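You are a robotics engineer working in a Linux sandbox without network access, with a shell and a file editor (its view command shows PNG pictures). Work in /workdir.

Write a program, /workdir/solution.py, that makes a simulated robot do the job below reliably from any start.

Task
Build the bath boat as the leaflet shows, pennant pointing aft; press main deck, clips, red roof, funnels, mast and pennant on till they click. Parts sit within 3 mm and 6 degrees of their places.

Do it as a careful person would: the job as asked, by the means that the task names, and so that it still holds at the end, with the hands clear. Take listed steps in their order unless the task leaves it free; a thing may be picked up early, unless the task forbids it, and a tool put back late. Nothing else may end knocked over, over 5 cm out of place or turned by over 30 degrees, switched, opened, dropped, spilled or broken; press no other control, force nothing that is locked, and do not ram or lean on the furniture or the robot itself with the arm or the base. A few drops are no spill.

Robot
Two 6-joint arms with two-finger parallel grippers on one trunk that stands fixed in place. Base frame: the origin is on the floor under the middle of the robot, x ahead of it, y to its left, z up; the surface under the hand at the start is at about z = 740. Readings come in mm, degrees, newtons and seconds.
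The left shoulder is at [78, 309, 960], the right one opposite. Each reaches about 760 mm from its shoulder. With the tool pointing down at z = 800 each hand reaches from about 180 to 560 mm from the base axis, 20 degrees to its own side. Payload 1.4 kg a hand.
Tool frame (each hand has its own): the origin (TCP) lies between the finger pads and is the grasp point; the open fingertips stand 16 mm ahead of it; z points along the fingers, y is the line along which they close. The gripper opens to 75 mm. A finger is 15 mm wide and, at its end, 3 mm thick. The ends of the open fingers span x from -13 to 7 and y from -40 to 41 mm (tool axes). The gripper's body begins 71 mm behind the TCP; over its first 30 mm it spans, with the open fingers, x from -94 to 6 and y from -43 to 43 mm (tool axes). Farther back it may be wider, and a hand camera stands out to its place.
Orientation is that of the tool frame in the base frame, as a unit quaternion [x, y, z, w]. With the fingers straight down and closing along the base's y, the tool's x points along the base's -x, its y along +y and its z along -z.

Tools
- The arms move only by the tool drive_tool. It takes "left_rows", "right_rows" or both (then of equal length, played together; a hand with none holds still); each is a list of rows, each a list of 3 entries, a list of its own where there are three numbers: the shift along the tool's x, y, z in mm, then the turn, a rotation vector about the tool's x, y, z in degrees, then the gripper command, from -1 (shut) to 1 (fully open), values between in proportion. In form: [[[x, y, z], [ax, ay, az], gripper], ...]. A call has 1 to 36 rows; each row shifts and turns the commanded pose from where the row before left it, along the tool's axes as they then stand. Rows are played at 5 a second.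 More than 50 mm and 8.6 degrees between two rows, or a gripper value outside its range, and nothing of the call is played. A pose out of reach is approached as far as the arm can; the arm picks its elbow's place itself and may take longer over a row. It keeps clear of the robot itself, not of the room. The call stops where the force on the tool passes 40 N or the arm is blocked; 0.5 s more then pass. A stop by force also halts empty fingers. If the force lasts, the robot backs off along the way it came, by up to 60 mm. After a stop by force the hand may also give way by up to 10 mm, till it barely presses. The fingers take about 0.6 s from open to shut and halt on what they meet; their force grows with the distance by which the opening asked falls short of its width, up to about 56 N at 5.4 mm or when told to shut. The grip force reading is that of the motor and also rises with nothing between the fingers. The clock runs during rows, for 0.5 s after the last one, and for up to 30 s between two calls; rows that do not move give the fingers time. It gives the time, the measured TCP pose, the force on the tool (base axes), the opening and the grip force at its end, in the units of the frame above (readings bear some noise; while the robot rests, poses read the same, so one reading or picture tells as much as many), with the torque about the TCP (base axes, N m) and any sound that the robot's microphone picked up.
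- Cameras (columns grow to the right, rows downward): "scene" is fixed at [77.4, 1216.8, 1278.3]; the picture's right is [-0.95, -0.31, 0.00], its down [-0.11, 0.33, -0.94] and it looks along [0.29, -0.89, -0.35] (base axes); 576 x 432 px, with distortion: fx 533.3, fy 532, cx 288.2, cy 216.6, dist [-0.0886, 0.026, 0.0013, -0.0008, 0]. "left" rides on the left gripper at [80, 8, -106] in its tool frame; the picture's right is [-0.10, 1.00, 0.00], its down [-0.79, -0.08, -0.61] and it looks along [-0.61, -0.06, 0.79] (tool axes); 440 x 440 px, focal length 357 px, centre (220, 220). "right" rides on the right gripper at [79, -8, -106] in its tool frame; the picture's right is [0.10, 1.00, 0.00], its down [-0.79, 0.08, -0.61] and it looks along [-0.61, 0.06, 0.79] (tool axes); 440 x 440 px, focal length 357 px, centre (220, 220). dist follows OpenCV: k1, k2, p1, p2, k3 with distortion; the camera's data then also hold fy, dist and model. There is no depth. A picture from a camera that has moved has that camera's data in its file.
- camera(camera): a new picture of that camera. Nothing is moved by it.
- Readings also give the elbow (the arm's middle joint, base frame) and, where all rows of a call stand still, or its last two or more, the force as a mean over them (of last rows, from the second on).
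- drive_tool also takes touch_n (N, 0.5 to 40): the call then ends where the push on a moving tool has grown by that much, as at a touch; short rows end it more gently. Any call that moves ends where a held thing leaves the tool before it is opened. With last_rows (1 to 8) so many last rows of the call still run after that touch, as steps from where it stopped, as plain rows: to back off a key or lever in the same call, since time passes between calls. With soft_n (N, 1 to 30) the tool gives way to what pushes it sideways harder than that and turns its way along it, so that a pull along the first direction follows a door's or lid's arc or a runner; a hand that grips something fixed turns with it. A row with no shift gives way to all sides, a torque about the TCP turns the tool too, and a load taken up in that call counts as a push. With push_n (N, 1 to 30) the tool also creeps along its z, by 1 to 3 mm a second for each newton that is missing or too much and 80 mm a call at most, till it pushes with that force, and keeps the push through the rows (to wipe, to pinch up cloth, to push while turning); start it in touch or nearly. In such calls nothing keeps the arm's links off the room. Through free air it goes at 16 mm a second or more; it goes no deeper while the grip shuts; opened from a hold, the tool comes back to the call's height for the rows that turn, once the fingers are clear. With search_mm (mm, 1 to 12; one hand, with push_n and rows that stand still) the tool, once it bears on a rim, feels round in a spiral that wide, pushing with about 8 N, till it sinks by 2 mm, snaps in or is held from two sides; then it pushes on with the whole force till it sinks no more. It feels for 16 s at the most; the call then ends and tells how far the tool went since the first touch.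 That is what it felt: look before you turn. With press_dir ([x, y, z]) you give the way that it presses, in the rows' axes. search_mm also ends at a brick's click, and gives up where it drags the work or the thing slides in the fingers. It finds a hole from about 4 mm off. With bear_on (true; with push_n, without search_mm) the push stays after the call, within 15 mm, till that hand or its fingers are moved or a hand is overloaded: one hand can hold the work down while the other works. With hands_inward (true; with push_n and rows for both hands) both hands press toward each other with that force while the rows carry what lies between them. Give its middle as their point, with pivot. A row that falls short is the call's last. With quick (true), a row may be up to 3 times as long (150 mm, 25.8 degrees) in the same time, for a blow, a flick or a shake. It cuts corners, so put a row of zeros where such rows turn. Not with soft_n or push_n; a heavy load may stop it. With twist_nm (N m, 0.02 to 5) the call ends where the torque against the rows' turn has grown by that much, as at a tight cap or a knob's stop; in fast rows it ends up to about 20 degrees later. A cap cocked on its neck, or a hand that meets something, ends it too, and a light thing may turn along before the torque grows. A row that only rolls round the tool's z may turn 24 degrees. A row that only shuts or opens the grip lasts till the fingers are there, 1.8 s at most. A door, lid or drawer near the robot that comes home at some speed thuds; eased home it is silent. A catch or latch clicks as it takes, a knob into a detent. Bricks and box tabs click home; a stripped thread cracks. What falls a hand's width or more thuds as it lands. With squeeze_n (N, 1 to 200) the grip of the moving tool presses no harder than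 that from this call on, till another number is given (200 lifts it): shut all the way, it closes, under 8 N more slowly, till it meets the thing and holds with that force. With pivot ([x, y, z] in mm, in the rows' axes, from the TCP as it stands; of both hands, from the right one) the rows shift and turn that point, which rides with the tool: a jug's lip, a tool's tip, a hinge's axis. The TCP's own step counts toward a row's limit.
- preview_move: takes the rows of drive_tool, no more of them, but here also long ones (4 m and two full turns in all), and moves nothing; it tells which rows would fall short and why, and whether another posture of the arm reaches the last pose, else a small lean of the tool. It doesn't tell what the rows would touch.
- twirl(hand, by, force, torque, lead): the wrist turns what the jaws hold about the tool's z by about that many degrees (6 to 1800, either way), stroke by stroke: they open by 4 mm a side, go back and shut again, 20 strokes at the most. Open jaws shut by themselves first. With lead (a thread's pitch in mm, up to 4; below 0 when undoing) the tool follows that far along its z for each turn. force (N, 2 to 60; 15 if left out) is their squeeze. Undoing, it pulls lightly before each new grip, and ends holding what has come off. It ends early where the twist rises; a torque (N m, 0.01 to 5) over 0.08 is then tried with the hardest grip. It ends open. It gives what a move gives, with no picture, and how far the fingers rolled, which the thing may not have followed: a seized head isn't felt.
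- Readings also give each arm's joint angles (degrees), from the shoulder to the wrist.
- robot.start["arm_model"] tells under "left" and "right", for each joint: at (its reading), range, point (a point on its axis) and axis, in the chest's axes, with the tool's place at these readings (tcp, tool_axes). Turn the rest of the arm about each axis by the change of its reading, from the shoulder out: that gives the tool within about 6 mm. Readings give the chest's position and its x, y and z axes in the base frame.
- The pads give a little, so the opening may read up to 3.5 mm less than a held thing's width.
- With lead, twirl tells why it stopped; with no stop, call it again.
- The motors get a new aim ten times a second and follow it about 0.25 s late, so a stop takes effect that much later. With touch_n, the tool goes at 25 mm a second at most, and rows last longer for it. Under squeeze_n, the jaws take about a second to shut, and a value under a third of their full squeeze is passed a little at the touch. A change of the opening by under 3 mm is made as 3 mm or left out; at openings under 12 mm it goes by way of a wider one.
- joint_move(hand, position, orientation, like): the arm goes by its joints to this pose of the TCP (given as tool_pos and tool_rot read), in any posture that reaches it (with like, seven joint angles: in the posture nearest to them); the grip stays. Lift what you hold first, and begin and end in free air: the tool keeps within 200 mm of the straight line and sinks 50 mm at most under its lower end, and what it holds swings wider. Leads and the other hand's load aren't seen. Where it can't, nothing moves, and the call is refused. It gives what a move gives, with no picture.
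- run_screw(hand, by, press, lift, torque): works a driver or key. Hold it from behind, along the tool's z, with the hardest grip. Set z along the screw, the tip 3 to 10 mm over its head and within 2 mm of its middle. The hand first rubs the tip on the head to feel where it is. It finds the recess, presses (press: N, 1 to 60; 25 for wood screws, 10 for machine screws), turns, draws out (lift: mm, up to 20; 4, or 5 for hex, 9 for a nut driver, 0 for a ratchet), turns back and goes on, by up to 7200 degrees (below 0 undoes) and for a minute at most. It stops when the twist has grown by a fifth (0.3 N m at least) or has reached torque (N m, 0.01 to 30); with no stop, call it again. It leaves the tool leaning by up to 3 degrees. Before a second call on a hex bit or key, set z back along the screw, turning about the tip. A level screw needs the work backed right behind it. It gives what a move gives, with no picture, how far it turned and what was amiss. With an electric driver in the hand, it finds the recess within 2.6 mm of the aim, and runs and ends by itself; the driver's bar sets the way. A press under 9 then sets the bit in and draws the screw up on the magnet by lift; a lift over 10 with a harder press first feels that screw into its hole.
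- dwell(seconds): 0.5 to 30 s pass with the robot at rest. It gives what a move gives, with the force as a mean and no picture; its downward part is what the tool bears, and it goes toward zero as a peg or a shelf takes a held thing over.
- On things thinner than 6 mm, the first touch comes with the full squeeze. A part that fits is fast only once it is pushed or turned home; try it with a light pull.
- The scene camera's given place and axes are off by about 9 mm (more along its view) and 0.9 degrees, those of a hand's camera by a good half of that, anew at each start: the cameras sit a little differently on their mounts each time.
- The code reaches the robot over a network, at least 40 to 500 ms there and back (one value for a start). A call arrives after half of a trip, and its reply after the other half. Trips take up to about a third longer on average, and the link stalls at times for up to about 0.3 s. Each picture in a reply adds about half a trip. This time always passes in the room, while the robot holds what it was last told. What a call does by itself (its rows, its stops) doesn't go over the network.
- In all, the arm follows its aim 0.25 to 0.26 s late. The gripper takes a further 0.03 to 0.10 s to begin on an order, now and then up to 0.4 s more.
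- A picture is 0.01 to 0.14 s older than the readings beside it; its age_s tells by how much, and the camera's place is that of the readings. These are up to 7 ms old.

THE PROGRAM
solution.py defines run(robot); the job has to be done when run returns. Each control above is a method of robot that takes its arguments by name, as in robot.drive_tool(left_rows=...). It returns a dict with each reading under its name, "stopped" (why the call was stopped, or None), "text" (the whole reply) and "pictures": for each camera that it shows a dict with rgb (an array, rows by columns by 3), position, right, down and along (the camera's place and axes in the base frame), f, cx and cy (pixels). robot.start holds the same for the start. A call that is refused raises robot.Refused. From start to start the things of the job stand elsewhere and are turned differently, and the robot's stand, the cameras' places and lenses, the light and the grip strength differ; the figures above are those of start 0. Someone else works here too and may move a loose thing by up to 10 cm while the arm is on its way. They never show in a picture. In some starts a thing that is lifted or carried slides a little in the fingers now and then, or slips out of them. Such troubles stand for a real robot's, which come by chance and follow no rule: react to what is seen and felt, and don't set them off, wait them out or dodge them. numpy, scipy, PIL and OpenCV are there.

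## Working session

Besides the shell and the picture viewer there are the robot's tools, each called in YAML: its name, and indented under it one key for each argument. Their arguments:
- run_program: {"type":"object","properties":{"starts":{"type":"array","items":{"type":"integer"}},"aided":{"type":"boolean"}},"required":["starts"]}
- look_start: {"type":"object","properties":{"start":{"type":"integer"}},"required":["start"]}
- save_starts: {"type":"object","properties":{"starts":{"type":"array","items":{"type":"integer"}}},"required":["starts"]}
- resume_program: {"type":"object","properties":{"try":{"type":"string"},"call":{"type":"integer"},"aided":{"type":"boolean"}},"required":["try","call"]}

Start 0 reads:
time_s: 0.0
left_tool_pos: [281.4, 433.1, 1014.9]
left_tool_rot: [-0.001, 1.0, 0.004, 0.001]
left_contact_force: [-0.5, 0.0, -0.2]
left_wrist_torque: [0.01, -0.01, 0.01]
left_opening: 75.1
left_gripper_force: 0.0
left_joint angles: [-26.4, 5.6, 0.0, 90.8, 83.4, 90.4, -26.3]
left_elbow: [100.9, 319.9, 1222.9]
right_tool_pos: [237.9, -490.3, 967.4]
right_tool_rot: [0.002, 1.0, -0.005, 0.0]
right_contact_force: [-0.1, 0.0, -0.6]
right_wrist_torque: [-0.03, 0.01, -0.01]
right_opening: 75.1
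right_gripper_force: 0.1
right_joint angles: [-40.3, 4.1, 0.0, 103.2, 72.3, 90.5, -40.1]
right_elbow: [90.1, -325.0, 1223.1]
chest position: [-0.1, -0.3, 960.1]
chest axes: [[1.0, -0.0002, 0.0], [0.0002, 1.0, 0.0], [0.0, 0.0, 1.0]]
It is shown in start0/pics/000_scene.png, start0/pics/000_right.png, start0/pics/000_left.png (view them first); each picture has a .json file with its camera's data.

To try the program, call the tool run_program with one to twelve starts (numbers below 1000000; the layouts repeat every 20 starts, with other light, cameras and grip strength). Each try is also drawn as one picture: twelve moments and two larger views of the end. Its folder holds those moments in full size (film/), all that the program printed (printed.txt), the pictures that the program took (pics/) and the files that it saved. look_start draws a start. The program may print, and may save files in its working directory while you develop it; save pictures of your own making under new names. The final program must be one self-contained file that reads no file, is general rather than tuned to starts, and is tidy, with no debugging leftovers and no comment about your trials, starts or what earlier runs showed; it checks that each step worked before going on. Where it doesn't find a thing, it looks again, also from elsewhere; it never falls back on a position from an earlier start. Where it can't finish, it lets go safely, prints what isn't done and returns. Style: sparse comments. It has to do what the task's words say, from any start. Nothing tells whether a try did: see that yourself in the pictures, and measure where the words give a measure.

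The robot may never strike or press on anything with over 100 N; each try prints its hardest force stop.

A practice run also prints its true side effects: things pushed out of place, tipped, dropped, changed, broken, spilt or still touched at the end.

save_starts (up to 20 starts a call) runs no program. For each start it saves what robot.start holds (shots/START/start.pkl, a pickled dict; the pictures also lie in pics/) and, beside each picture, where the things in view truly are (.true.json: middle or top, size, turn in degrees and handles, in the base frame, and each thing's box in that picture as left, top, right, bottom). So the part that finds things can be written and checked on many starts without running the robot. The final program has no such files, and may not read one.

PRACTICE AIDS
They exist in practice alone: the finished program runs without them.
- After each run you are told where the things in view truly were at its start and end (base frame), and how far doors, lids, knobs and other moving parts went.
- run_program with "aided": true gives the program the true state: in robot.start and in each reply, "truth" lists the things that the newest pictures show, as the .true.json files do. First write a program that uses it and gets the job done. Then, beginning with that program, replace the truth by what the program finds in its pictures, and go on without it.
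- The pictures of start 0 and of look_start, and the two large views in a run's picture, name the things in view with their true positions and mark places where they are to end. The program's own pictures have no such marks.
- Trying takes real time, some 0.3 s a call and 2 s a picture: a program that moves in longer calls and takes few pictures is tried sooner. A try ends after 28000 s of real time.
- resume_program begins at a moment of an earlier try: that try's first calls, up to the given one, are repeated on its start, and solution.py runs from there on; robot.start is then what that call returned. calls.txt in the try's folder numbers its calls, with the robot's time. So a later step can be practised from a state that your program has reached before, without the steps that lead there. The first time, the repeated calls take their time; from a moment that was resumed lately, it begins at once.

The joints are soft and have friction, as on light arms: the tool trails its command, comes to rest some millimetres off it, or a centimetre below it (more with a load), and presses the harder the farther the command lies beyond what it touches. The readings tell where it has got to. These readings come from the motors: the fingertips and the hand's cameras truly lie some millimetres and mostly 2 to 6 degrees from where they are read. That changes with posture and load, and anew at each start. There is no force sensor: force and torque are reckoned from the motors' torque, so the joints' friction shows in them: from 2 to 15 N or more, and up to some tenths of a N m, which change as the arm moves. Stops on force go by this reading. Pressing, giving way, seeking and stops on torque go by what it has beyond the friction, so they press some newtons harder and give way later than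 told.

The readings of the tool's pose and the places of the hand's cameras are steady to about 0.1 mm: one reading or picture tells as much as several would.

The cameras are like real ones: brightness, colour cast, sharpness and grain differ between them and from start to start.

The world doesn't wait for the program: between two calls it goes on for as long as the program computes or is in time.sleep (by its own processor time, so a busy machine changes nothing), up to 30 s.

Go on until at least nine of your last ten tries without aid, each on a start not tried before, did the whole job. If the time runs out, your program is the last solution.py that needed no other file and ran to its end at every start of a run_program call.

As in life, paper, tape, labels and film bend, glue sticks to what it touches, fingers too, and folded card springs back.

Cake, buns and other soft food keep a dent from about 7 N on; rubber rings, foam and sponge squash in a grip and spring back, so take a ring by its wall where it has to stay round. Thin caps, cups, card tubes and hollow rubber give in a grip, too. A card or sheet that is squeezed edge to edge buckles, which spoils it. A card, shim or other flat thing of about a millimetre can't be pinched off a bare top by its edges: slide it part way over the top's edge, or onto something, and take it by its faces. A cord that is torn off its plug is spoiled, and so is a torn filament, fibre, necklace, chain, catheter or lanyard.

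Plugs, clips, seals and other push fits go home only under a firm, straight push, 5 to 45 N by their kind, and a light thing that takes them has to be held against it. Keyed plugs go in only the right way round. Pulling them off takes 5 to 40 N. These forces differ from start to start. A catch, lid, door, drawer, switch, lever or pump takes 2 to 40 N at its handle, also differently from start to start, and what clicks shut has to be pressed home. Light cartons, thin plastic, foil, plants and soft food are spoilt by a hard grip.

```bash
cd /workdir; ls -laR . | head -50; cat start0/pics/*.json; nproc; free -g
```

```text
.:
total 16
drwxr-xr-x  4 agent agent 4096 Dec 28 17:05 .
drwxr-xr-x 22 root  root  4096 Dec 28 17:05 ..
drwxr-xr-x  2 agent agent 4096 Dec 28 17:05 pics
drwxr-xr-x  3 agent agent 4096 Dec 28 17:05 start0

./pics:
total 8
drwxr-xr-x 2 agent agent 4096 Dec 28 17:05 .
drwxr-xr-x 4 agent agent 4096 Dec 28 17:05 ..

./start0:
total 12
drwxr-xr-x 3 agent agent 4096 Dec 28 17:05 .
drwxr-xr-x 4 agent agent 4096 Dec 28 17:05 ..
drwxr-xr-x 2 agent agent 4096 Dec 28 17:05 pics

./start0/pics:
total 848
drwxr-xr-x 2 agent agent   4096 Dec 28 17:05 .
drwxr-xr-x 3 agent agent   4096 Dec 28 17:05 ..
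-rw-r--r-- 1 agent agent    197 Jan  1  1970 000_left.json
-rw-r--r-- 1 agent agent 235557 Jan  1  1970 000_left.png
-rw-r--r-- 1 agent agent    198 Jan  1  1970 000_right.json
-rw-r--r-- 1 agent agent 260252 Jan  1  1970 000_right.png
-rw-r--r-- 1 agent agent    275 Jan  1  1970 000_scene.json
-rw-r--r-- 1 agent agent 344433 Jan  1  1970 000_scene.png
{"position": [201.6, 439.6, 1121.7], "right": [0.0965, 0.9953, 0.0084], "down": [0.7862, -0.0813, 0.6126], "along": [0.6104, -0.0524, -0.7904], "f": 356.8, "cx": 220.0, "cy": 220.0, "age_s": 0.034}{"position": [159.3, -496.2, 1074.1], "right": [-0.0928, 0.9956, -0.0116], "down": [0.7874, 0.0806, 0.6112], "along": [0.6094, 0.0476, -0.7915], "f": 356.8, "cx": 220.0, "cy": 220.0, "age_s": 0.034}{"position": [77.4, 1216.8, 1278.3], "right": [-0.9513, -0.3082, 0.0], "down": [-0.1073, 0.3312, -0.9374], "along": [0.2889, -0.8918, -0.3481], "f": 533.3, "cx": 288.2, "cy": 216.6, "fy": 532.0, "dist": [-0.0886, 0.026, 0.0013, -0.0008, 0], "model": "radial", "age_s": 0.069}2
               total        used        free      shared  buff/cache   available
Mem:               3           0           3           0           0           3
Swap:              0           0           0
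```

View /workdir/start0/pics/000_scene.png

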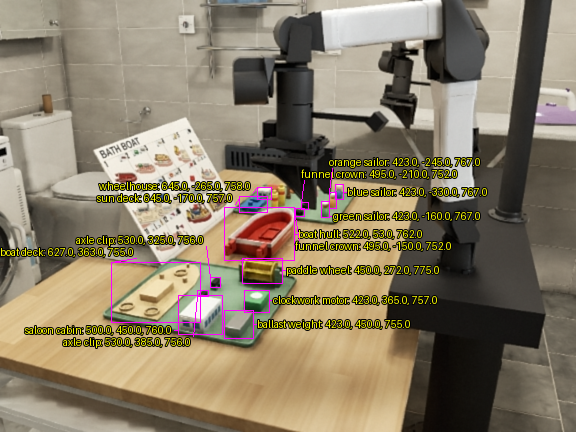

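View /workdir/start0/pics/000_right.png

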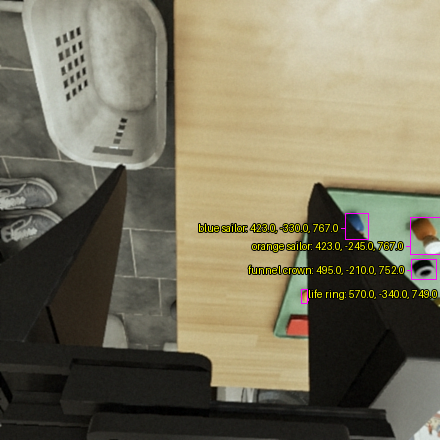

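View /workdir/start0/pics/000_left.png

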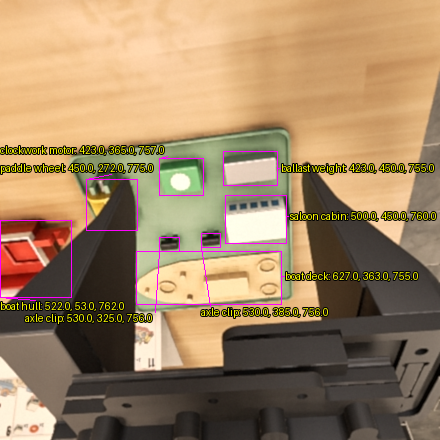

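save_starts:
  starts: [0,1,2,3,4,5,6,7,8,9,10,11,12,13,14,15,16,17,18,19]

```text
shots/0: start.pkl, pics/000_scene.true.json, pics/000_right.true.json, pics/000_left.true.json
shots/1: start.pkl, pics/000_scene.true.json, pics/000_right.true.json, pics/000_left.true.json
shots/2: start.pkl, pics/000_scene.true.json, pics/000_right.true.json, pics/000_left.true.json
shots/3: start.pkl, pics/000_scene.true.json, pics/000_right.true.json, pics/000_left.true.json
shots/4: start.pkl, pics/000_scene.true.json, pics/000_right.true.json, pics/000_left.true.json
shots/5: start.pkl, pics/000_scene.true.json, pics/000_right.true.json, pics/000_left.true.json
shots/6: start.pkl, pics/000_scene.true.json, pics/000_right.true.json, pics/000_left.true.json
shots/7: start.pkl, pics/000_scene.true.json, pics/000_right.true.json, pics/000_left.true.json
shots/8: start.pkl, pics/000_scene.true.json, pics/000_right.true.json, pics/000_left.true.json
shots/9: start.pkl, pics/000_scene.true.json, pics/000_right.true.json, pics/000_left.true.json
shots/10: start.pkl, pics/000_scene.true.json, pics/000_right.true.json, pics/000_left.true.json
shots/11: start.pkl, pics/000_scene.true.json, pics/000_right.true.json, pics/000_left.true.json
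shots/12: start.pkl, pics/000_scene.true.json, pics/000_right.true.json, pics/000_left.true.json
shots/13: start.pkl, pics/000_scene.true.json, pics/000_right.true.json, pics/000_left.true.json
shots/14: start.pkl, pics/000_scene.true.json, pics/000_right.true.json, pics/000_left.true.json
shots/15: start.pkl, pics/000_scene.true.json, pics/000_right.true.json, pics/000_left.true.json
shots/16: start.pkl, pics/000_scene.true.json, pics/000_right.true.json, pics/000_left.true.json
shots/17: start.pkl, pics/000_scene.true.json, pics/000_right.true.json, pics/000_left.true.json
shots/18: start.pkl, pics/000_scene.true.json, pics/000_right.true.json, pics/000_left.true.json
shots/19: start.pkl, pics/000_scene.true.json, pics/000_right.true.json, pics/000_left.true.json
```

look_start:
  start: 1

```text
time_s: 0.0
left_tool_pos: [280.1, 433.4, 986.5]
left_tool_rot: [-0.002, 1.0, 0.004, 0.0]
left_contact_force: [-0.9, -0.1, -0.3]
left_wrist_torque: [0.02, -0.02, 0.0]
left_opening: 75.1
left_gripper_force: 0.0
left_joint angles: [-26.6, 5.0, 0.0, 97.9, 76.9, 90.4, -26.5]
left_elbow: [98.0, 319.1, 1222.9]
right_tool_pos: [237.5, -487.3, 990.4]
right_tool_rot: [0.002, 1.0, -0.005, -0.001]
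right_contact_force: [1.1, -0.8, -0.1]
right_wrist_torque: [0.01, 0.0, 0.01]
right_opening: 75.1
right_gripper_force: 0.0
right_joint angles: [-39.9, 3.6, 0.0, 98.5, 77.5, 90.5, -39.7]
right_elbow: [87.9, -323.0, 1223.1]
chest position: [-0.0, -0.1, 960.1]
chest axes: [[1.0, -0.0002, 0.0], [0.0002, 1.0, 0.0], [0.0, 0.0, 1.0]]
pictures: runs/002_start1/pics/000_scene.png, runs/002_start1/pics/000_right.png, runs/002_start1/pics/000_left.png
```

```bash
cd /workdir; ls -R shots/0; for c in scene left right; do python3 -c "
import json,sys
d=json.load(open('shots/0/pics/000_$c.true.json'))
print(type(d))
for x in (d if isinstance(d,list) else d.items()): print(x)
"; done; python3 -c "
import pickle
d=pickle.load(open('shots/0/start.pkl','rb'))
for k,v in d.items():
    if k=='pictures':
        for c,p in v.items(): print(c,{a:(b if a!='rgb' else b.shape) for a,b in p.items()})
    else: print(k,v)
"; python3 -V; pip list 2>/dev/null
```

```text
shots/0:
pics
start.pkl

shots/0/pics:
000_left.json
000_left.png
000_left.true.json
000_right.json
000_right.png
000_right.true.json
000_scene.json
000_scene.png
000_scene.true.json
<class 'dict'>
('time_s', 0.0)
('things', [{'name': 'boat hull', 'centre': [522.0, 53.0, 762.0], 'size': [283.0, 110.0, 44.0], 'yaw': -91.0, 'tilt': 0, 'foot_top_z': [740.0, 784.0], 'box': [224, 207, 294, 260]}, {'name': 'ballast weight', 'centre': [423.0, 450.0, 755.0], 'size': [62.0, 30.0, 20.0], 'yaw': -90.0, 'tilt': 0, 'foot_top_z': [745.0, 765.0], 'box': [224, 310, 253, 338]}, {'name': 'clockwork motor', 'centre': [423.0, 365.0, 757.0], 'size': [48.0, 36.0, 24.0], 'yaw': -90.0, 'tilt': 0, 'foot_top_z': [745.0, 768.0], 'box': [244, 290, 269, 312]}, {'name': 'paddle wheel', 'centre': [450.0, 272.0, 775.0], 'size': [44.0, 44.0, 94.0], 'yaw': -90.0,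 'tilt': 90, 'foot_top_z': [748.0, 802.0], 'box': [242, 258, 282, 283]}, {'name': 'saloon cabin', 'centre': [500.0, 450.0, 760.0], 'size': [76.0, 48.0, 31.0], 'yaw': -90.0, 'tilt': 0, 'foot_top_z': [745.0, 776.0], 'box': [178, 295, 222, 334]}, {'name': 'sun deck', 'centre': [645.0, -170.0, 757.0], 'size': [83.0, 55.0, 25.0], 'yaw': -90.0, 'tilt': 0, 'foot_top_z': [745.0, 770.0], 'box': [239, 196, 267, 212]}, {'name': 'wheelhouse', 'centre': [645.0, -265.0, 758.0], 'size': [35.0, 35.0, 27.0], 'yaw': -90.0, 'tilt': 0, 'foot_top_z': [745.0, 772.0], 'box': [257, 187, 271, 199]}, {'name': 'life ring', 'centre': [570.0, -340.0, 749.0], 'size': [32.0, 32.0, 9.0], 'yaw': -90.0, 'tilt': 0, 'foot_top_z': [745.0, 754.0]}, {'name': 'funnel crown', 'centre': [495.0, -150.0, 752.0], 'size': [25.0, 25.0, 14.0], 'yaw': -90.0, 'tilt': 0, 'foot_top_z': [745.0, 759.0], 'box': [295, 208, 304, 216]}, {'name': 'funnel crown', 'centre': [495.0, -210.0, 752.0], 'size': [25.0, 25.0, 14.0], 'yaw': -90.0, 'tilt': 0, 'foot_top_z': [745.0, 759.0], 'box': [301, 202, 308, 209]}, {'name': 'blue sailor', 'centre': [423.0, -330.0, 767.0], 'size': [22.0, 22.0, 44.0], 'yaw': -90.0, 'tilt': 0, 'foot_top_z': [745.0, 789.0], 'box': [335, 184, 343, 199]}, {'name': 'green sailor', 'centre': [423.0, -160.0, 767.0], 'size': [22.0, 22.0, 44.0], 'yaw': -90.0, 'tilt': 0, 'foot_top_z': [745.0, 789.0], 'box': [321, 201, 329, 217]}, {'name': 'orange sailor', 'centre': [423.0, -245.0, 767.0], 'size': [22.0, 22.0, 44.0], 'yaw': -90.0, 'tilt': 0, 'foot_top_z': [745.0, 789.0], 'box': [329, 192, 336, 208]}, {'name': 'boat deck', 'centre': [627.0, 363.0, 755.0], 'size': [233.0, 102.0, 21.0], 'yaw': -90.0, 'tilt': 0, 'foot_top_z': [745.0, 766.0], 'box': [111, 262, 200, 322]}, {'name': 'axle clip', 'centre': [530.0, 385.0, 756.0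], 'size': [26.0, 12.0, 18.0], 'yaw': -90.0, 'tilt': 0, 'foot_top_z': [747.0, 765.0], 'box': [197, 290, 208, 296]}, {'name': 'axle clip', 'centre': [530.0, 325.0, 756.0], 'size': [26.0, 12.0, 18.0], 'yaw': -90.0, 'tilt': 0, 'foot_top_z': [747.0, 765.0], 'box': [210, 277, 220, 287]}])
<class 'dict'>
('time_s', 0.0)
('things', [{'name': 'boat hull', 'centre': [522.0, 53.0, 762.0], 'size': [283.0, 110.0, 44.0], 'yaw': -91.0, 'tilt': 0, 'foot_top_z': [740.0, 784.0], 'box': [0, 220, 71, 297]}, {'name': 'ballast weight', 'centre': [423.0, 450.0, 755.0], 'size': [62.0, 30.0, 20.0], 'yaw': -90.0, 'tilt': 0, 'foot_top_z': [745.0, 765.0], 'box': [223, 151, 277, 185]}, {'name': 'clockwork motor', 'centre': [423.0, 365.0, 757.0], 'size': [48.0, 36.0, 24.0], 'yaw': -90.0, 'tilt': 0, 'foot_top_z': [745.0, 768.0], 'box': [159, 158, 203, 195]}, {'name': 'paddle wheel', 'centre': [450.0, 272.0, 775.0], 'size': [44.0, 44.0, 94.0], 'yaw': -90.0, 'tilt': 90, 'foot_top_z': [748.0, 802.0], 'box': [86, 179, 137, 230]}, {'name': 'saloon cabin', 'centre': [500.0, 450.0, 760.0], 'size': [76.0, 48.0, 31.0], 'yaw': -90.0, 'tilt': 0, 'foot_top_z': [745.0, 776.0], 'box': [225, 195, 286, 243]}, {'name': 'sun deck', 'centre': [645.0, -170.0, 757.0], 'size': [83.0, 55.0, 25.0], 'yaw': -90.0, 'tilt': 0, 'foot_top_z': [745.0, 770.0]}, {'name': 'wheelhouse', 'centre': [645.0, -265.0, 758.0], 'size': [35.0, 35.0, 27.0], 'yaw': -90.0, 'tilt': 0, 'foot_top_z': [745.0, 772.0]}, {'name': 'life ring', 'centre': [570.0, -340.0, 749.0], 'size': [32.0, 32.0, 9.0], 'yaw': -90.0, 'tilt': 0, 'foot_top_z': [745.0, 754.0]}, {'name': 'funnel crown', 'centre': [495.0, -150.0, 752.0], 'size': [25.0, 25.0, 14.0], 'yaw': -90.0, 'tilt': 0, 'foot_top_z': [745.0, 759.0]}, {'name': 'funnel crown', 'centre': [495.0, -210.0, 752.0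], 'size': [25.0, 25.0, 14.0], 'yaw': -90.0, 'tilt': 0, 'foot_top_z': [745.0, 759.0]}, {'name': 'blue sailor', 'centre': [423.0, -330.0, 767.0], 'size': [22.0, 22.0, 44.0], 'yaw': -90.0, 'tilt': 0, 'foot_top_z': [745.0, 789.0]}, {'name': 'green sailor', 'centre': [423.0, -160.0, 767.0], 'size': [22.0, 22.0, 44.0], 'yaw': -90.0, 'tilt': 0, 'foot_top_z': [745.0, 789.0]}, {'name': 'orange sailor', 'centre': [423.0, -245.0, 767.0], 'size': [22.0, 22.0, 44.0], 'yaw': -90.0, 'tilt': 0, 'foot_top_z': [745.0, 789.0]}, {'name': 'boat deck', 'centre': [627.0, 363.0, 755.0], 'size': [233.0, 102.0, 21.0], 'yaw': -90.0, 'tilt': 0, 'foot_top_z': [745.0, 766.0], 'box': [136, 251, 281, 304]}, {'name': 'axle clip', 'centre': [530.0, 385.0, 756.0], 'size': [26.0, 12.0, 18.0], 'yaw': -90.0, 'tilt': 0, 'foot_top_z': [747.0, 765.0], 'box': [201, 233, 220, 247]}, {'name': 'axle clip', 'centre': [530.0, 325.0, 756.0], 'size': [26.0, 12.0, 18.0], 'yaw': -90.0, 'tilt': 0, 'foot_top_z': [747.0, 765.0], 'box': [159, 237, 179, 251]}])
<class 'dict'>
('time_s', 0.0)
('things', [{'name': 'boat hull', 'centre': [522.0, 53.0, 762.0], 'size': [283.0, 110.0, 44.0], 'yaw': -91.0, 'tilt': 0, 'foot_top_z': [740.0, 784.0]}, {'name': 'ballast weight', 'centre': [423.0, 450.0, 755.0], 'size': [62.0, 30.0, 20.0], 'yaw': -90.0, 'tilt': 0, 'foot_top_z': [745.0, 765.0]}, {'name': 'clockwork motor', 'centre': [423.0, 365.0, 757.0], 'size': [48.0, 36.0, 24.0], 'yaw': -90.0, 'tilt': 0, 'foot_top_z': [745.0, 768.0]}, {'name': 'paddle wheel', 'centre': [450.0, 272.0, 775.0], 'size': [44.0, 44.0, 94.0], 'yaw': -90.0, 'tilt': 90, 'foot_top_z': [748.0, 802.0]}, {'name': 'saloon cabin', 'centre': [500.0, 450.0, 760.0], 'size': [76.0, 48.0, 31.0], 'yaw': -90.0, 'tilt': 0, 'foot_top_z': [745.0, 776.0]}, {'name': 'sun deck',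 'centre': [645.0, -170.0, 757.0], 'size': [83.0, 55.0, 25.0], 'yaw': -90.0, 'tilt': 0, 'foot_top_z': [745.0, 770.0]}, {'name': 'wheelhouse', 'centre': [645.0, -265.0, 758.0], 'size': [35.0, 35.0, 27.0], 'yaw': -90.0, 'tilt': 0, 'foot_top_z': [745.0, 772.0]}, {'name': 'life ring', 'centre': [570.0, -340.0, 749.0], 'size': [32.0, 32.0, 9.0], 'yaw': -90.0, 'tilt': 0, 'foot_top_z': [745.0, 754.0], 'box': [301, 289, 307, 303]}, {'name': 'funnel crown', 'centre': [495.0, -150.0, 752.0], 'size': [25.0, 25.0, 14.0], 'yaw': -90.0, 'tilt': 0, 'foot_top_z': [745.0, 759.0]}, {'name': 'funnel crown', 'centre': [495.0, -210.0, 752.0], 'size': [25.0, 25.0, 14.0], 'yaw': -90.0, 'tilt': 0, 'foot_top_z': [745.0, 759.0], 'box': [411, 259, 436, 279]}, {'name': 'blue sailor', 'centre': [423.0, -330.0, 767.0], 'size': [22.0, 22.0, 44.0], 'yaw': -90.0, 'tilt': 0, 'foot_top_z': [745.0, 789.0], 'box': [345, 213, 368, 239]}, {'name': 'green sailor', 'centre': [423.0, -160.0, 767.0], 'size': [22.0, 22.0, 44.0], 'yaw': -90.0, 'tilt': 0, 'foot_top_z': [745.0, 789.0]}, {'name': 'orange sailor', 'centre': [423.0, -245.0, 767.0], 'size': [22.0, 22.0, 44.0], 'yaw': -90.0, 'tilt': 0, 'foot_top_z': [745.0, 789.0], 'box': [410, 217, 440, 254]}, {'name': 'boat deck', 'centre': [627.0, 363.0, 755.0], 'size': [233.0, 102.0, 21.0], 'yaw': -90.0, 'tilt': 0, 'foot_top_z': [745.0, 766.0]}, {'name': 'axle clip', 'centre': [530.0, 385.0, 756.0], 'size': [26.0, 12.0, 18.0], 'yaw': -90.0, 'tilt': 0, 'foot_top_z': [747.0, 765.0]}, {'name': 'axle clip', 'centre': [530.0, 325.0, 756.0], 'size': [26.0, 12.0, 18.0], 'yaw': -90.0, 'tilt': 0, 'foot_top_z': [747.0, 765.0]}])
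stopped None
text time_s: 0.0
left_tool_pos: [281.4, 433.1, 1014.9]
left_tool_rot: [-0.001, 1.0, 0.004, 0.001]
left_contact_force: [-0.5, 0.0, -0.2]
left_wrist_torque: [0.01, -0.01, 0.01]
left_opening: 75.1
left_gripper_force: 0.0
left_joint angles: [-26.4, 5.6, 0.0, 90.8, 83.4, 90.4, -26.3]
left_elbow: [100.9, 319.9, 1222.9]
right_tool_pos: [237.9, -490.3, 967.4]
right_tool_rot: [0.002, 1.0, -0.005, 0.0]
right_contact_force: [-0.1, 0.0, -0.6]
right_wrist_torque: [-0.03, 0.01, -0.01]
right_opening: 75.1
right_gripper_force: 0.1
right_joint angles: [-40.3, 4.1, 0.0, 103.2, 72.3, 90.5, -40.1]
right_elbow: [90.1, -325.0, 1223.1]
chest position: [-0.1, -0.3, 960.1]
chest axes: [[1.0, -0.0002, 0.0], [0.0002, 1.0, 0.0], [0.0, 0.0, 1.0]]
time_s 0.0
left_tool_pos [281.4, 433.1, 1014.9]
left_tool_rot [-0.001, 1.0, 0.004, 0.001]
left_contact_force [-0.5, 0.0, -0.2]
left_wrist_torque [0.01, -0.01, 0.01]
left_opening 75.1
left_gripper_force 0.0
left_joint angles [-26.4, 5.6, 0.0, 90.8, 83.4, 90.4, -26.3]
left_elbow [100.9, 319.9, 1222.9]
right_tool_pos [237.9, -490.3, 967.4]
right_tool_rot [0.002, 1.0, -0.005, 0.0]
right_contact_force [-0.1, 0.0, -0.6]
right_wrist_torque [-0.03, 0.01, -0.01]
right_opening 75.1
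right_gripper_force 0.1
right_joint angles [-40.3, 4.1, 0.0, 103.2, 72.3, 90.5, -40.1]
right_elbow [90.1, -325.0, 1223.1]
chest position [-0.1, -0.3, 960.1]
chest axes [[1.0, -0.0002, 0.0], [0.0002, 1.0, 0.0], [0.0, 0.0, 1.0]]
scene {'position': array([  77.4, 1216.8, 1278.3]), 'right': array([-0.9513, -0.3082,  0.    ]), 'down': array([-0.1073,  0.3312, -0.9374]), 'along': array([ 0.2889, -0.8918, -0.3481]), 'f': 533.3, 'cx': 288.2, 'cy': 216.6, 'fy': 532.0, 'dist': array([-0.0886,  0.026 ,  0.0013, -0.0008,  0.    ]), 'model': 'radial', 'age_s': 0.069, 'rgb': (432, 576, 3)}
right {'position': array([ 159.3, -496.2, 1074.1]), 'right': array([-0.0928,  0.9956, -0.0116]), 'down': array([0.7874, 0.0806, 0.6112]), 'along': array([ 0.6094,  0.0476, -0.7915]), 'f': 356.8, 'cx': 220.0, 'cy': 220.0, 'age_s': 0.034, 'rgb': (440, 440, 3)}
left {'position': array([ 201.6,  439.6, 1121.7]), 'right': array([0.0965, 0.9953, 0.0084]), 'down': array([ 0.7862, -0.0813,  0.6126]), 'along': array([ 0.6104, -0.0524, -0.7904]), 'f': 356.8, 'cx': 220.0, 'cy': 220.0, 'age_s': 0.034, 'rgb': (440, 440, 3)}
arm_model {'left': {'at': [-26.41, 5.57, 0.0, 90.77, 83.37, 90.45, -26.29], 'range': [[-148.0, 173.0], [-88.0, 118.0], [0.0, 0.0], [2.0, 175.0], [-88.0, 88.0], [2.0, 178.0], [-118.0, 118.0]], 'point': [[60.0, 300.0, -40.9], [77.9, 308.9, 0.0], [77.9, 308.9, 0.0], [100.9, 320.3, 262.8], [324.9, 431.6, 295.3], [360.6, 449.3, 221.5], [325.3, 432.1, 186.0]], 'axis': [[0.0, 0.0, -1.0], [-0.4449, 0.8956, 0.0], [0.0, 0.0, 0.0], [-0.4449, 0.8956, 0.0], [-0.4449, 0.8956, 0.0], [0.8956, 0.4449, 0.005], [-0.001, -0.0092, 1.0]], 'slides': [False, False, False, False, False, False, False], 'tcp': [281.4, 433.2, 55.0], 'tool_axes': [[-1.0, -0.0022, -0.001], [-0.0022, 1.0, 0.0092], [0.001, 0.0092, -1.0]]},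 'right': {'at': [-40.34, 4.13, 0.0, 103.21, 72.28, 90.48, -40.14], 'range': [[-148.0, 173.0], [-88.0, 118.0], [0.0, 0.0], [2.0, 175.0], [-88.0, 88.0], [2.0, 178.0], [-118.0, 118.0]], 'point': [[60.0, -300.0, -40.9], [75.3, -312.9, 0.0], [75.3, -312.9, 0.0], [89.8, -325.2, 263.3], [281.7, -488.2, 247.6], [312.1, -514.1, 173.8], [282.0, -488.9, 138.3]], 'axis': [[0.0, 0.0, 1.0], [0.6473, 0.7622, 0.0], [0.0, 0.0, 0.0], [0.6473, 0.7622, 0.0], [0.6473, 0.7622, 0.0], [-0.7622, 0.6473, -0.0067], [-0.0004, -0.0108, -0.9999]], 'slides': [False, False, False, False, False, False, False], 'tcp': [238.0, -490.2, 7.3], 'tool_axes': [[-1.0, 0.0035, 0.0003], [0.0035, 0.9999, -0.0108], [-0.0004, -0.0108, -0.9999]]}}
Python 3.13.15
```

View /workdir/runs/002_start1/pics/000_scene.png

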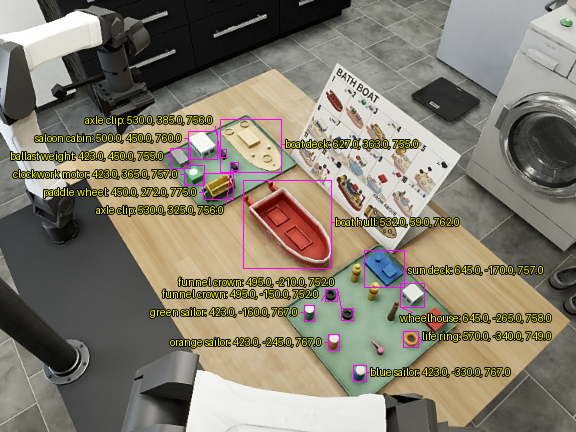

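```bash
cd /workdir; cat > /tmp/a.py <<'E'
import json,pickle,numpy as np
from PIL import Image
for s in range(20):
    d=json.load(open(f'shots/{s}/pics/000_scene.true.json'))
    p=pickle.load(open(f'shots/{s}/start.pkl','rb'))
    print(s,p['pictures']['scene']['position'],p['pictures']['scene']['f'],p['pictures']['left']['f'],p['pictures']['right']['f'],p['chest position'],p['left_tool_pos'],p['right_tool_pos'])
    print('   ',[(t['name'][:9],*[int(c) for c in t['centre']],int(t['yaw'])) for t in d['things']])
for k in range(4):
    W=Image.new('RGB',(576*3,432*2))
    for i in range(6):
        s=k*6+i
        if s<20: W.paste(Image.open(f'shots/{s}/pics/000_scene.png'),((i%3)*576,(i//3)*432))
    W.save(f'/tmp/sc{k}.png')
E
python3 /tmp/a.py; python3 -c "import cv2,scipy,numpy,PIL;print(cv2.__version__,scipy.__version__,numpy.__version__,PIL.__version__)"; python3 -c "import matplotlib"; python3 -c "import torch"; python3 -c "import sklearn"; which gcc g++ cc
```

```text
0 [  77.4 1216.8 1278.3] 533.3 356.8 356.8 [-0.1, -0.3, 960.1] [281.4, 433.1, 1014.9] [237.9, -490.3, 967.4]
    [('boat hull', 522, 53, 762, -91), ('ballast w', 423, 450, 755, -90), ('clockwork', 423, 365, 757, -90), ('paddle wh', 450, 272, 775, -90), ('saloon ca', 500, 450, 760, -90), ('sun deck', 645, -170, 757, -90), ('wheelhous', 645, -265, 758, -90), ('life ring', 570, -340, 749, -90), ('funnel cr', 495, -150, 752, -90), ('funnel cr', 495, -210, 752, -90), ('blue sail', 423, -330, 767, -90), ('green sai', 423, -160, 767, -90), ('orange sa', 423, -245, 767, -90), ('boat deck', 627, 363, 755, -90), ('axle clip', 530, 385, 756, -90), ('axle clip', 530, 325, 756, -90)]
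1 [ 123.1 -486.5 1709. ] 454.4 356.8 356.8 [-0.0, -0.1, 960.1] [280.1, 433.4, 986.5] [237.5, -487.3, 990.4]
    [('boat hull', 532, 59, 762, -88), ('ballast w', 423, 450, 755, -90), ('clockwork', 423, 365, 757, -90), ('paddle wh', 450, 272, 775, -90), ('saloon ca', 500, 450, 760, -90), ('sun deck', 645, -170, 757, -90), ('wheelhous', 645, -265, 758, -90), ('life ring', 570, -340, 749, -90), ('funnel cr', 495, -150, 752, -90), ('funnel cr', 495, -210, 752, -90), ('blue sail', 423, -330, 767, -90), ('green sai', 423, -160, 767, -90), ('orange sa', 423, -245, 767, -90), ('boat deck', 627, 363, 755, -90), ('axle clip', 530, 385, 756, -90), ('axle clip', 530, 325, 756, -90)]
2 [ 148.7  701.6 1529.9] 397.8 356.8 356.8 [-0.1, -0.1, 960.0] [259.5, 84.3, 1022.1] [237.3, -486.5, 997.5]
    [('boat hull', 567, 56, 762, -96), ('ballast w', 423, 450, 755, -90), ('clockwork', 423, 365, 757, -90), ('paddle wh', 450, 272, 775, -90), ('saloon ca', 500, 450, 760, -90), ('sun deck', 645, -170, 757, -90), ('wheelhous', 645, -265, 758, -90), ('life ring', 570, -340, 749, -90), ('funnel cr', 495, -150, 752, -90), ('funnel cr', 495, -210, 752, -90), ('green sai', 423, -160, 767, -90), ('orange sa', 423, -245, 767, -90), ('boat deck', 627, 363, 755, -90), ('axle clip', 530, 385, 756, -90), ('axle clip', 530, 325, 756, -90), ('wheelhous', 645, -340, 751, -90)]
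3 [ 107.8 -133.6 1829.6] 425.3 356.8 356.8 [-0.0, -0.2, 959.9] [279.8, 432.8, 964.4] [237.7, -488.0, 1029.5]
    [('boat hull', 534, 57, 762, -90), ('ballast w', 423, 450, 755, -90), ('clockwork', 423, 365, 757, -90), ('paddle wh', 450, 272, 775, -90), ('saloon ca', 500, 450, 760, -90), ('sun deck', 645, -170, 757, -90), ('wheelhous', 645, -265, 758, -90), ('life ring', 570, -340, 749, -90), ('funnel cr', 495, -150, 752, -90), ('funnel cr', 495, -210, 752, -90), ('blue sail', 423, -330, 767, -90), ('green sai', 423, -160, 767, -90), ('orange sa', 423, -245, 767, -90), ('boat deck', 627, 363, 755, -90), ('axle clip', 530, 385, 756, -90), ('axle clip', 530, 325, 756, -90)]
4 [ -27.5 -990.8 1541.1] 533.3 356.8 356.8 [-0.1, 0.2, 960.0] [281.9, 434.0, 965.5] [318.0, -232.7, 966.5]
    [('boat hull', 525, 50, 762, -91), ('ballast w', 423, 450, 755, -90), ('clockwork', 423, 365, 757, -90), ('paddle wh', 450, 272, 775, -90), ('saloon ca', 500, 450, 760, -90), ('sun deck', 645, -170, 757, -90), ('wheelhous', 645, -265, 758, -90), ('life ring', 570, -340, 749, -90), ('funnel cr', 495, -150, 752, -90), ('funnel cr', 495, -210, 752, -90), ('blue sail', 423, -330, 767, -90), ('green sai', 423, -160, 767, -90), ('orange sa', 423, -245, 767, -90), ('boat deck', 627, 363, 755, -90), ('axle clip', 530, 385, 756, -90), ('axle clip', 530, 325, 756, -90)]
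5 [ 100.5 -509.9 1680.1] 460.0 356.8 356.8 [-0.1, -0.1, 959.9] [280.0, 431.6, 963.5] [236.8, -489.4, 966.2]
    [('boat hull', 515, 51, 762, -92), ('ballast w', 423, 450, 755, -90), ('clockwork', 423, 365, 757, -90), ('paddle wh', 450, 272, 775, -90), ('saloon ca', 500, 450, 760, -90), ('sun deck', 645, -170, 757, -90), ('wheelhous', 645, -265, 758, -90), ('life ring', 570, -340, 749, -90), ('funnel cr', 495, -150, 752, -90), ('funnel cr', 495, -210, 752, -90), ('blue sail', 423, -330, 767, -90), ('green sai', 423, -160, 767, -90), ('orange sa', 423, -245, 767, -90), ('boat deck', 627, 363, 755, -90), ('axle clip', 530, 385, 756, -90), ('axle clip', 530, 325, 756, -90)]
6 [ 243.6 -671.3 1606.8] 444.1 356.8 356.8 [-0.0, -0.0, 959.9] [315.5, 109.9, 966.7] [236.8, -490.3, 966.3]
    [('boat hull', 512, 48, 762, -91), ('clockwork', 429, 361, 757, -89), ('paddle wh', 457, 269, 775, -89), ('saloon ca', 505, 447, 760, -89), ('sun deck', 658, -171, 757, -89), ('wheelhous', 659, -266, 758, -89), ('life ring', 585, -342, 749, -89), ('funnel cr', 508, -153, 752, -89), ('funnel cr', 509, -213, 752, -89), ('blue sail', 438, -334, 767, -89), ('green sai', 436, -164, 767, -89), ('orange sa', 437, -249, 767, -89), ('boat deck', 633, 362, 755, -89), ('axle clip', 536, 382, 756, -89), ('axle clip', 537, 322, 756, -89), ('wheelhous', 660, -341, 751, -89)]
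7 [   59.9 -1031.7  1539.2] 533.3 356.8 356.8 [-0.0, 0.0, 960.0] [280.7, 430.9, 966.0] [330.9, -215.6, 999.2]
    [('boat hull', 527, 59, 762, -89), ('ballast w', 429, 446, 755, -91), ('clockwork', 427, 361, 757, -91), ('paddle wh', 453, 268, 775, -91), ('saloon ca', 506, 444, 760, -91), ('sun deck', 641, -178, 757, -91), ('wheelhous', 639, -273, 758, -91), ('life ring', 563, -347, 749, -91), ('funnel cr', 491, -156, 752, -91), ('funnel cr', 490, -216, 752, -91), ('blue sail', 416, -335, 767, -91), ('green sai', 419, -164, 767, -91), ('orange sa', 418, -250, 767, -91), ('boat deck', 632, 356, 755, -91), ('axle clip', 535, 379, 756, -91), ('axle clip', 534, 319, 756, -91)]
8 [ 242.   192.3 1852.7] 459.0 356.8 356.8 [0.1, -0.0, 959.9] [280.0, 435.7, 965.5] [237.8, -486.0, 965.2]
    [('boat hull', 532, 67, 762, -85), ('ballast w', 423, 450, 755, -90), ('clockwork', 423, 365, 757, -90), ('paddle wh', 450, 272, 775, -90), ('saloon ca', 500, 450, 760, -90), ('sun deck', 645, -170, 757, -90), ('wheelhous', 645, -265, 758, -90), ('life ring', 570, -340, 749, -90), ('funnel cr', 495, -150, 752, -90), ('funnel cr', 495, -210, 752, -90), ('blue sail', 423, -330, 767, -90), ('green sai', 423, -160, 767, -90), ('orange sa', 423, -245, 767, -90), ('boat deck', 627, 363, 755, -90), ('axle clip', 530, 385, 756, -90), ('axle clip', 530, 325, 756, -90)]
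9 [  93.5  -83.5 2194.8] 533.3 356.8 356.8 [-0.2, 0.0, 959.9] [278.8, 434.8, 966.0] [238.1, -485.7, 965.7]
    [('boat hull', 555, 66, 762, -87), ('ballast w', 423, 450, 755, -90), ('clockwork', 423, 365, 757, -90), ('paddle wh', 450, 272, 775, -90), ('saloon ca', 500, 450, 760, -90), ('sun deck', 645, -170, 757, -90), ('wheelhous', 645, -265, 758, -90), ('life ring', 570, -340, 749, -90), ('funnel cr', 495, -150, 752, -90), ('funnel cr', 495, -210, 752, -90), ('blue sail', 423, -330, 767, -90), ('green sai', 423, -160, 767, -90), ('orange sa', 423, -245, 767, -90), ('boat deck', 627, 363, 755, -90), ('axle clip', 530, 385, 756, -90), ('axle clip', 530, 325, 756, -90)]
10 [ 170.2 -504.4 1704.3] 437.3 356.8 356.8 [0.2, -0.0, 959.8] [279.5, 432.9, 964.1] [238.3, -486.0, 965.8]
    [('boat hull', 547, 62, 762, -82), ('ballast w', 423, 450, 755, -90), ('clockwork', 423, 365, 757, -90), ('paddle wh', 450, 272, 775, -90), ('saloon ca', 500, 450, 760, -90), ('sun deck', 645, -170, 757, -90), ('wheelhous', 645, -265, 758, -90), ('life ring', 570, -340, 749, -90), ('funnel cr', 495, -150, 752, -90), ('funnel cr', 495, -210, 752, -90), ('blue sail', 423, -330, 767, -90), ('green sai', 423, -160, 767, -90), ('orange sa', 423, -245, 767, -90), ('boat deck', 627, 363, 755, -90), ('axle clip', 530, 385, 756, -90), ('axle clip', 530, 325, 756, -90)]
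11 [ 212.2  -50.8 1866.5] 418.3 356.8 356.8 [-0.1, 0.0, 960.0] [315.7, 109.3, 966.6] [235.5, -489.8, 1000.8]
    [('boat hull', 512, 54, 762, -98), ('ballast w', 407, 446, 755, -90), ('clockwork', 407, 361, 757, -90), ('paddle wh', 435, 269, 775, -90), ('saloon ca', 484, 447, 760, -90), ('sun deck', 632, -173, 757, -90), ('wheelhous', 632, -268, 758, -90), ('life ring', 558, -343, 749, -90), ('funnel cr', 482, -154, 752, -90), ('funnel cr', 482, -214, 752, -90), ('blue sail', 410, -334, 767, -90), ('green sai', 410, -164, 767, -90), ('orange sa', 410, -249, 767, -90), ('boat deck', 612, 361, 755, -90), ('axle clip', 514, 382, 756, -90), ('axle clip', 515, 322, 756, -90)]
12 [ 115.3  703.7 1511.5] 406.1 356.8 356.8 [-0.1, 0.2, 959.9] [258.5, 90.1, 999.5] [238.3, -486.0, 991.6]
    [('boat hull', 555, 63, 762, -97), ('ballast w', 415, 449, 755, -89), ('clockwork', 416, 364, 757, -89), ('paddle wh', 445, 272, 775, -89), ('saloon ca', 492, 450, 760, -89), ('sun deck', 647, -167, 757, -89), ('wheelhous', 648, -262, 758, -89), ('life ring', 575, -339, 749, -89), ('funnel cr', 497, -150, 752, -89), ('funnel cr', 498, -210, 752, -89), ('green sai', 425, -161, 767, -89), ('orange sa', 426, -246, 767, -89), ('boat deck', 620, 366, 755, -89), ('axle clip', 523, 386, 756, -89), ('axle clip', 524, 326, 756, -89), ('wheelhous', 650, -337, 751, -89)]
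13 [  83.6  952.3 1815.7] 523.5 356.8 356.8 [-0.1, -0.1, 959.9] [280.7, 434.3, 999.5] [341.8, -241.9, 1007.1]
    [('boat hull', 531, 55, 762, -90), ('ballast w', 416, 449, 755, -89), ('clockwork', 418, 364, 757, -89), ('paddle wh', 448, 272, 775, -89), ('saloon ca', 493, 451, 760, -89), ('sun deck', 654, -165, 757, -89), ('wheelhous', 656, -260, 758, -89), ('life ring', 583, -337, 749, -89), ('funnel cr', 503, -149, 752, -89), ('funnel cr', 505, -209, 752, -89), ('blue sail', 436, -331, 767, -88), ('green sai', 432, -161, 767, -89), ('orange sa', 434, -246, 767, -88), ('boat deck', 622, 367, 755, -89), ('axle clip', 525, 386, 756, -89), ('axle clip', 526, 326, 756, -89)]
14 [  67.8 -434.2 1705.9] 354.5 356.8 356.8 [-0.1, -0.2, 960.0] [279.0, 433.2, 964.5] [237.8, -488.6, 966.2]
    [('boat hull', 517, 65, 762, -89), ('ballast w', 423, 450, 755, -90), ('clockwork', 423, 365, 757, -90), ('paddle wh', 450, 272, 775, -90), ('saloon ca', 500, 450, 760, -90), ('sun deck', 645, -170, 757, -90), ('wheelhous', 645, -265, 758, -90), ('life ring', 570, -340, 749, -90), ('funnel cr', 495, -150, 752, -90), ('funnel cr', 495, -210, 752, -90), ('blue sail', 423, -330, 767, -90), ('green sai', 423, -160, 767, -90), ('orange sa', 423, -245, 767, -90), ('boat deck', 627, 363, 755, -90), ('axle clip', 530, 385, 756, -90), ('axle clip', 530, 325, 756, -90)]
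15 [ 161.3  916.4 1077.8] 518.1 356.8 356.8 [-0.1, -0.1, 960.0] [317.7, 103.4, 966.3] [236.4, -488.9, 1018.5]
    [('boat hull', 526, 52, 762, -93), ('ballast w', 422, 447, 755, -90), ('clockwork', 422, 362, 757, -90), ('paddle wh', 449, 269, 775, -90), ('saloon ca', 499, 447, 760, -90), ('sun deck', 644, -173, 757, -90), ('wheelhous', 645, -268, 758, -90), ('life ring', 570, -343, 749, -90), ('funnel cr', 494, -153, 752, -90), ('funnel cr', 494, -213, 752, -90), ('blue sail', 422, -334, 767, -90), ('green sai', 422, -164, 767, -90), ('orange sa', 422, -249, 767, -90), ('boat deck', 626, 360, 755, -90), ('axle clip', 529, 382, 756, -90), ('axle clip', 529, 322, 756, -90)]
16 [ 230.3 -604.9 1646.4] 454.6 356.8 356.8 [-0.0, 0.0, 960.0] [280.0, 432.0, 965.3] [237.4, -488.8, 1028.5]
    [('boat hull', 518, 57, 762, -90), ('ballast w', 405, 449, 755, -89), ('clockwork', 406, 364, 757, -89), ('paddle wh', 434, 272, 775, -89), ('saloon ca', 482, 450, 760, -89), ('sun deck', 634, -169, 757, -89), ('wheelhous', 635, -264, 758, -89), ('life ring', 561, -339, 749, -89), ('funnel cr', 484, -150, 752, -89), ('funnel cr', 484, -210, 752, -89), ('blue sail', 413, -331, 767, -89), ('green sai', 412, -161, 767, -89), ('orange sa', 412, -246, 767, -89), ('boat deck', 610, 365, 755, -89), ('axle clip', 513, 385, 756, -89), ('axle clip', 513, 325, 756, -89)]
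17 [  91.2 -683.  1413.4] 481.3 356.8 356.8 [0.0, 0.1, 960.0] [280.3, 433.6, 995.7] [319.6, -230.1, 966.6]
    [('boat hull', 561, 54, 762, -83), ('ballast w', 423, 450, 755, -90), ('clockwork', 423, 365, 757, -90), ('paddle wh', 450, 272, 775, -90), ('saloon ca', 500, 450, 760, -90), ('sun deck', 645, -170, 757, -90), ('wheelhous', 645, -265, 758, -90), ('life ring', 570, -340, 749, -90), ('funnel cr', 495, -150, 752, -90), ('funnel cr', 495, -210, 752, -90), ('blue sail', 423, -330, 767, -90), ('green sai', 423, -160, 767, -90), ('orange sa', 423, -245, 767, -90), ('boat deck', 627, 363, 755, -90), ('axle clip', 530, 385, 756, -90), ('axle clip', 530, 325, 756, -90)]
18 [ 121.   964.2 1770.6] 518.1 356.8 356.8 [-0.1, 0.0, 960.1] [279.5, 432.4, 963.6] [236.8, -487.9, 997.9]
    [('boat hull', 514, 57, 762, -86), ('ballast w', 438, 450, 755, -91), ('clockwork', 437, 365, 757, -91), ('paddle wh', 463, 272, 775, -91), ('saloon ca', 515, 449, 760, -91), ('sun deck', 653, -173, 757, -91), ('wheelhous', 652, -268, 758, -91), ('life ring', 577, -342, 749, -91), ('funnel cr', 504, -151, 752, -91), ('funnel cr', 503, -211, 752, -91), ('blue sail', 429, -331, 767, -91), ('orange sa', 430, -246, 767, -91), ('boat deck', 641, 361, 755, -91), ('axle clip', 544, 383, 756, -91), ('axle clip', 544, 323, 756, -91), ('wheelhous', 652, -343, 751, -91)]
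19 [ 199.5 -659.2 1500.5] 436.8 356.8 356.8 [-0.1, 0.1, 960.0] [280.8, 432.4, 966.5] [277.9, -185.6, 1021.4]
    [('boat hull', 516, 52, 762, -90), ('ballast w', 424, 448, 755, -89), ('clockwork', 425, 363, 757, -89), ('paddle wh', 454, 271, 775, -89), ('saloon ca', 501, 449, 760, -89), ('sun deck', 655, -168, 757, -89), ('wheelhous', 657, -263, 758, -89), ('life ring', 583, -340, 749, -89), ('funnel cr', 505, -151, 752, -89), ('funnel cr', 506, -211, 752, -89), ('blue sail', 435, -332, 767, -89), ('green sai', 433, -162, 767, -89), ('orange sa', 434, -247, 767, -89), ('boat deck', 630, 365, 755, -89), ('axle clip', 532, 385, 756, -89), ('axle clip', 533, 325, 756, -89)]
4.12.0 1.16.1 2.3.5 12.3.0Traceback (most recent call last):
  File "<string>", line 1, in <module>
    import matplotlib
ModuleNotFoundError: No module named 'matplotlib'
Traceback (most recent call last):
  File "<string>", line 1, in <module>
    import torch
ModuleNotFoundError: No module named 'torch'
Traceback (most recent call last):
  File "<string>", line 1, in <module>
    import sklearn
ModuleNotFoundError: No module named 'sklearn'
which: no gcc in (/usr/local/sbin:/usr/local/bin:/usr/sbin:/usr/bin:/sbin:/bin)
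which: no g++ in (/usr/local/sbin:/usr/local/bin:/usr/sbin:/usr/bin:/sbin:/bin)
which: no cc in (/usr/local/sbin:/usr/local/bin:/usr/sbin:/usr/bin:/sbin:/bin)
```

View /tmp/sc0.png

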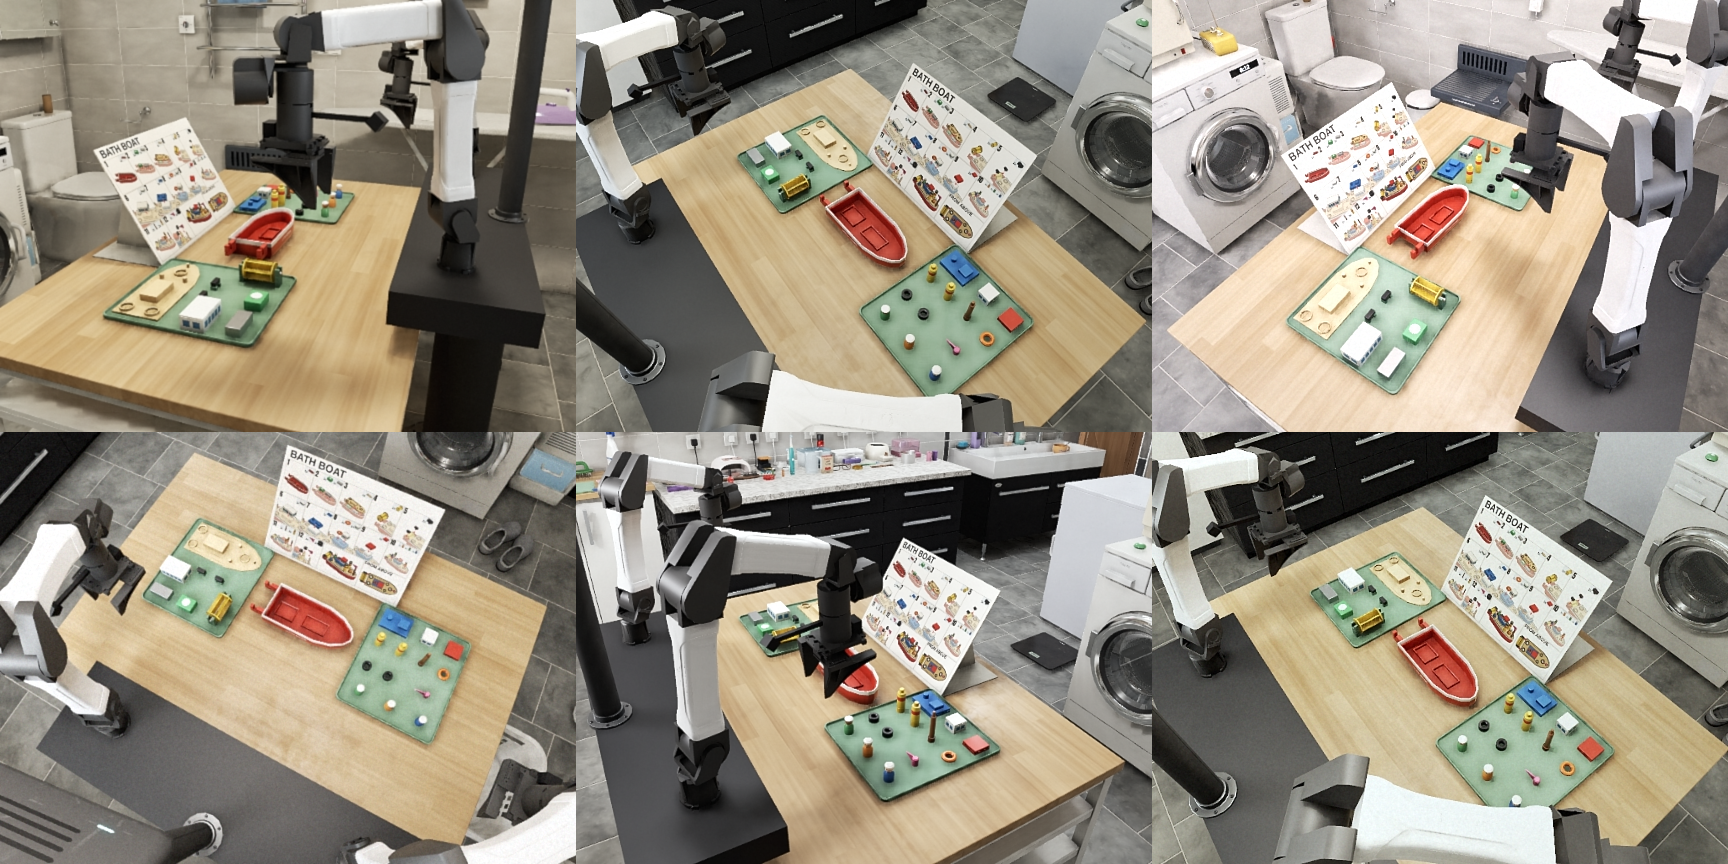

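```bash
cd /workdir; mkdir -p dev; cat > dev/base.py <<'E'
import numpy as np, pickle, time
from scipy.spatial.transform import Rotation as Rot
DOWN = np.diag([-1.0, 1.0, -1.0])
def Rz(a): return Rot.from_euler('z', a, degrees=True).as_matrix()
def Ry(a): return Rot.from_euler('y', a, degrees=True).as_matrix()
def Rx(a): return Rot.from_euler('x', a, degrees=True).as_matrix()
class Arm:
    def __init__(s, robot, side):
        s.robot, s.side = robot, side
        s.r = robot.start
        s.p, s.R = s.pose()
        s.g = 1.0
    def pose(s):
        return np.array(s.r[s.side+'_tool_pos'], float), Rot.from_quat(s.r[s.side+'_tool_rot']).as_matrix()
    def rows(s, p, R, step=45., ang=8., g=None):
        rv = Rot.from_matrix(s.R.T @ R).as_rotvec(degrees=True)
        d = np.asarray(p, float) - s.p
        n = max(1, int(np.ceil(max(np.linalg.norm(d)/step, np.linalg.norm(rv)/ang))))
        if g is not None: s.g = g
        out = []
        for i in range(n):
            out.append([(s.R.T @ d / n).tolist(), (rv/n).tolist(), s.g])
            s.R = s.R @ Rot.from_rotvec(rv/n, degrees=True).as_matrix()
        s.p = np.asarray(p, float)
        return out
    def go(s, p, R=None, step=45., g=None, still=0, **kw):
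        rows = s.rows(p, s.R if R is None else R, step, g=g) + [[[0,0,0],[0,0,0],s.g]]*still
        for i in range(0, len(rows), 36):
            s.r = s.robot.drive_tool(**{s.side+'_rows': rows[i:i+36]}, **kw)
        return s.r
E
cat dev/base.py > solution.py; cat >> solution.py <<'E'
def run(robot):
    L = Arm(robot, 'left')
    print([k for k in dir(robot) if not k.startswith('_')])
    r = L.go([400, 200, 1000], DOWN)
    print(r['text']); print(r.keys(), r['pictures'].keys())
    r = robot.camera(camera='left'); print(r['text'])
    r = L.go([450, 100, 980], Ry(-20) @ DOWN)
    print(r['text'])
    r = robot.camera(camera='left'); print(r['text'])
    r = L.go([500, 50, 960], Ry(-40) @ DOWN)
    print(r['text'])
    r = robot.camera(camera='left'); print(r['text'])
    r = robot.camera(camera='scene'); print(r['text'])
    print(r.get('truth'))
E
```

```text
(no output)
```

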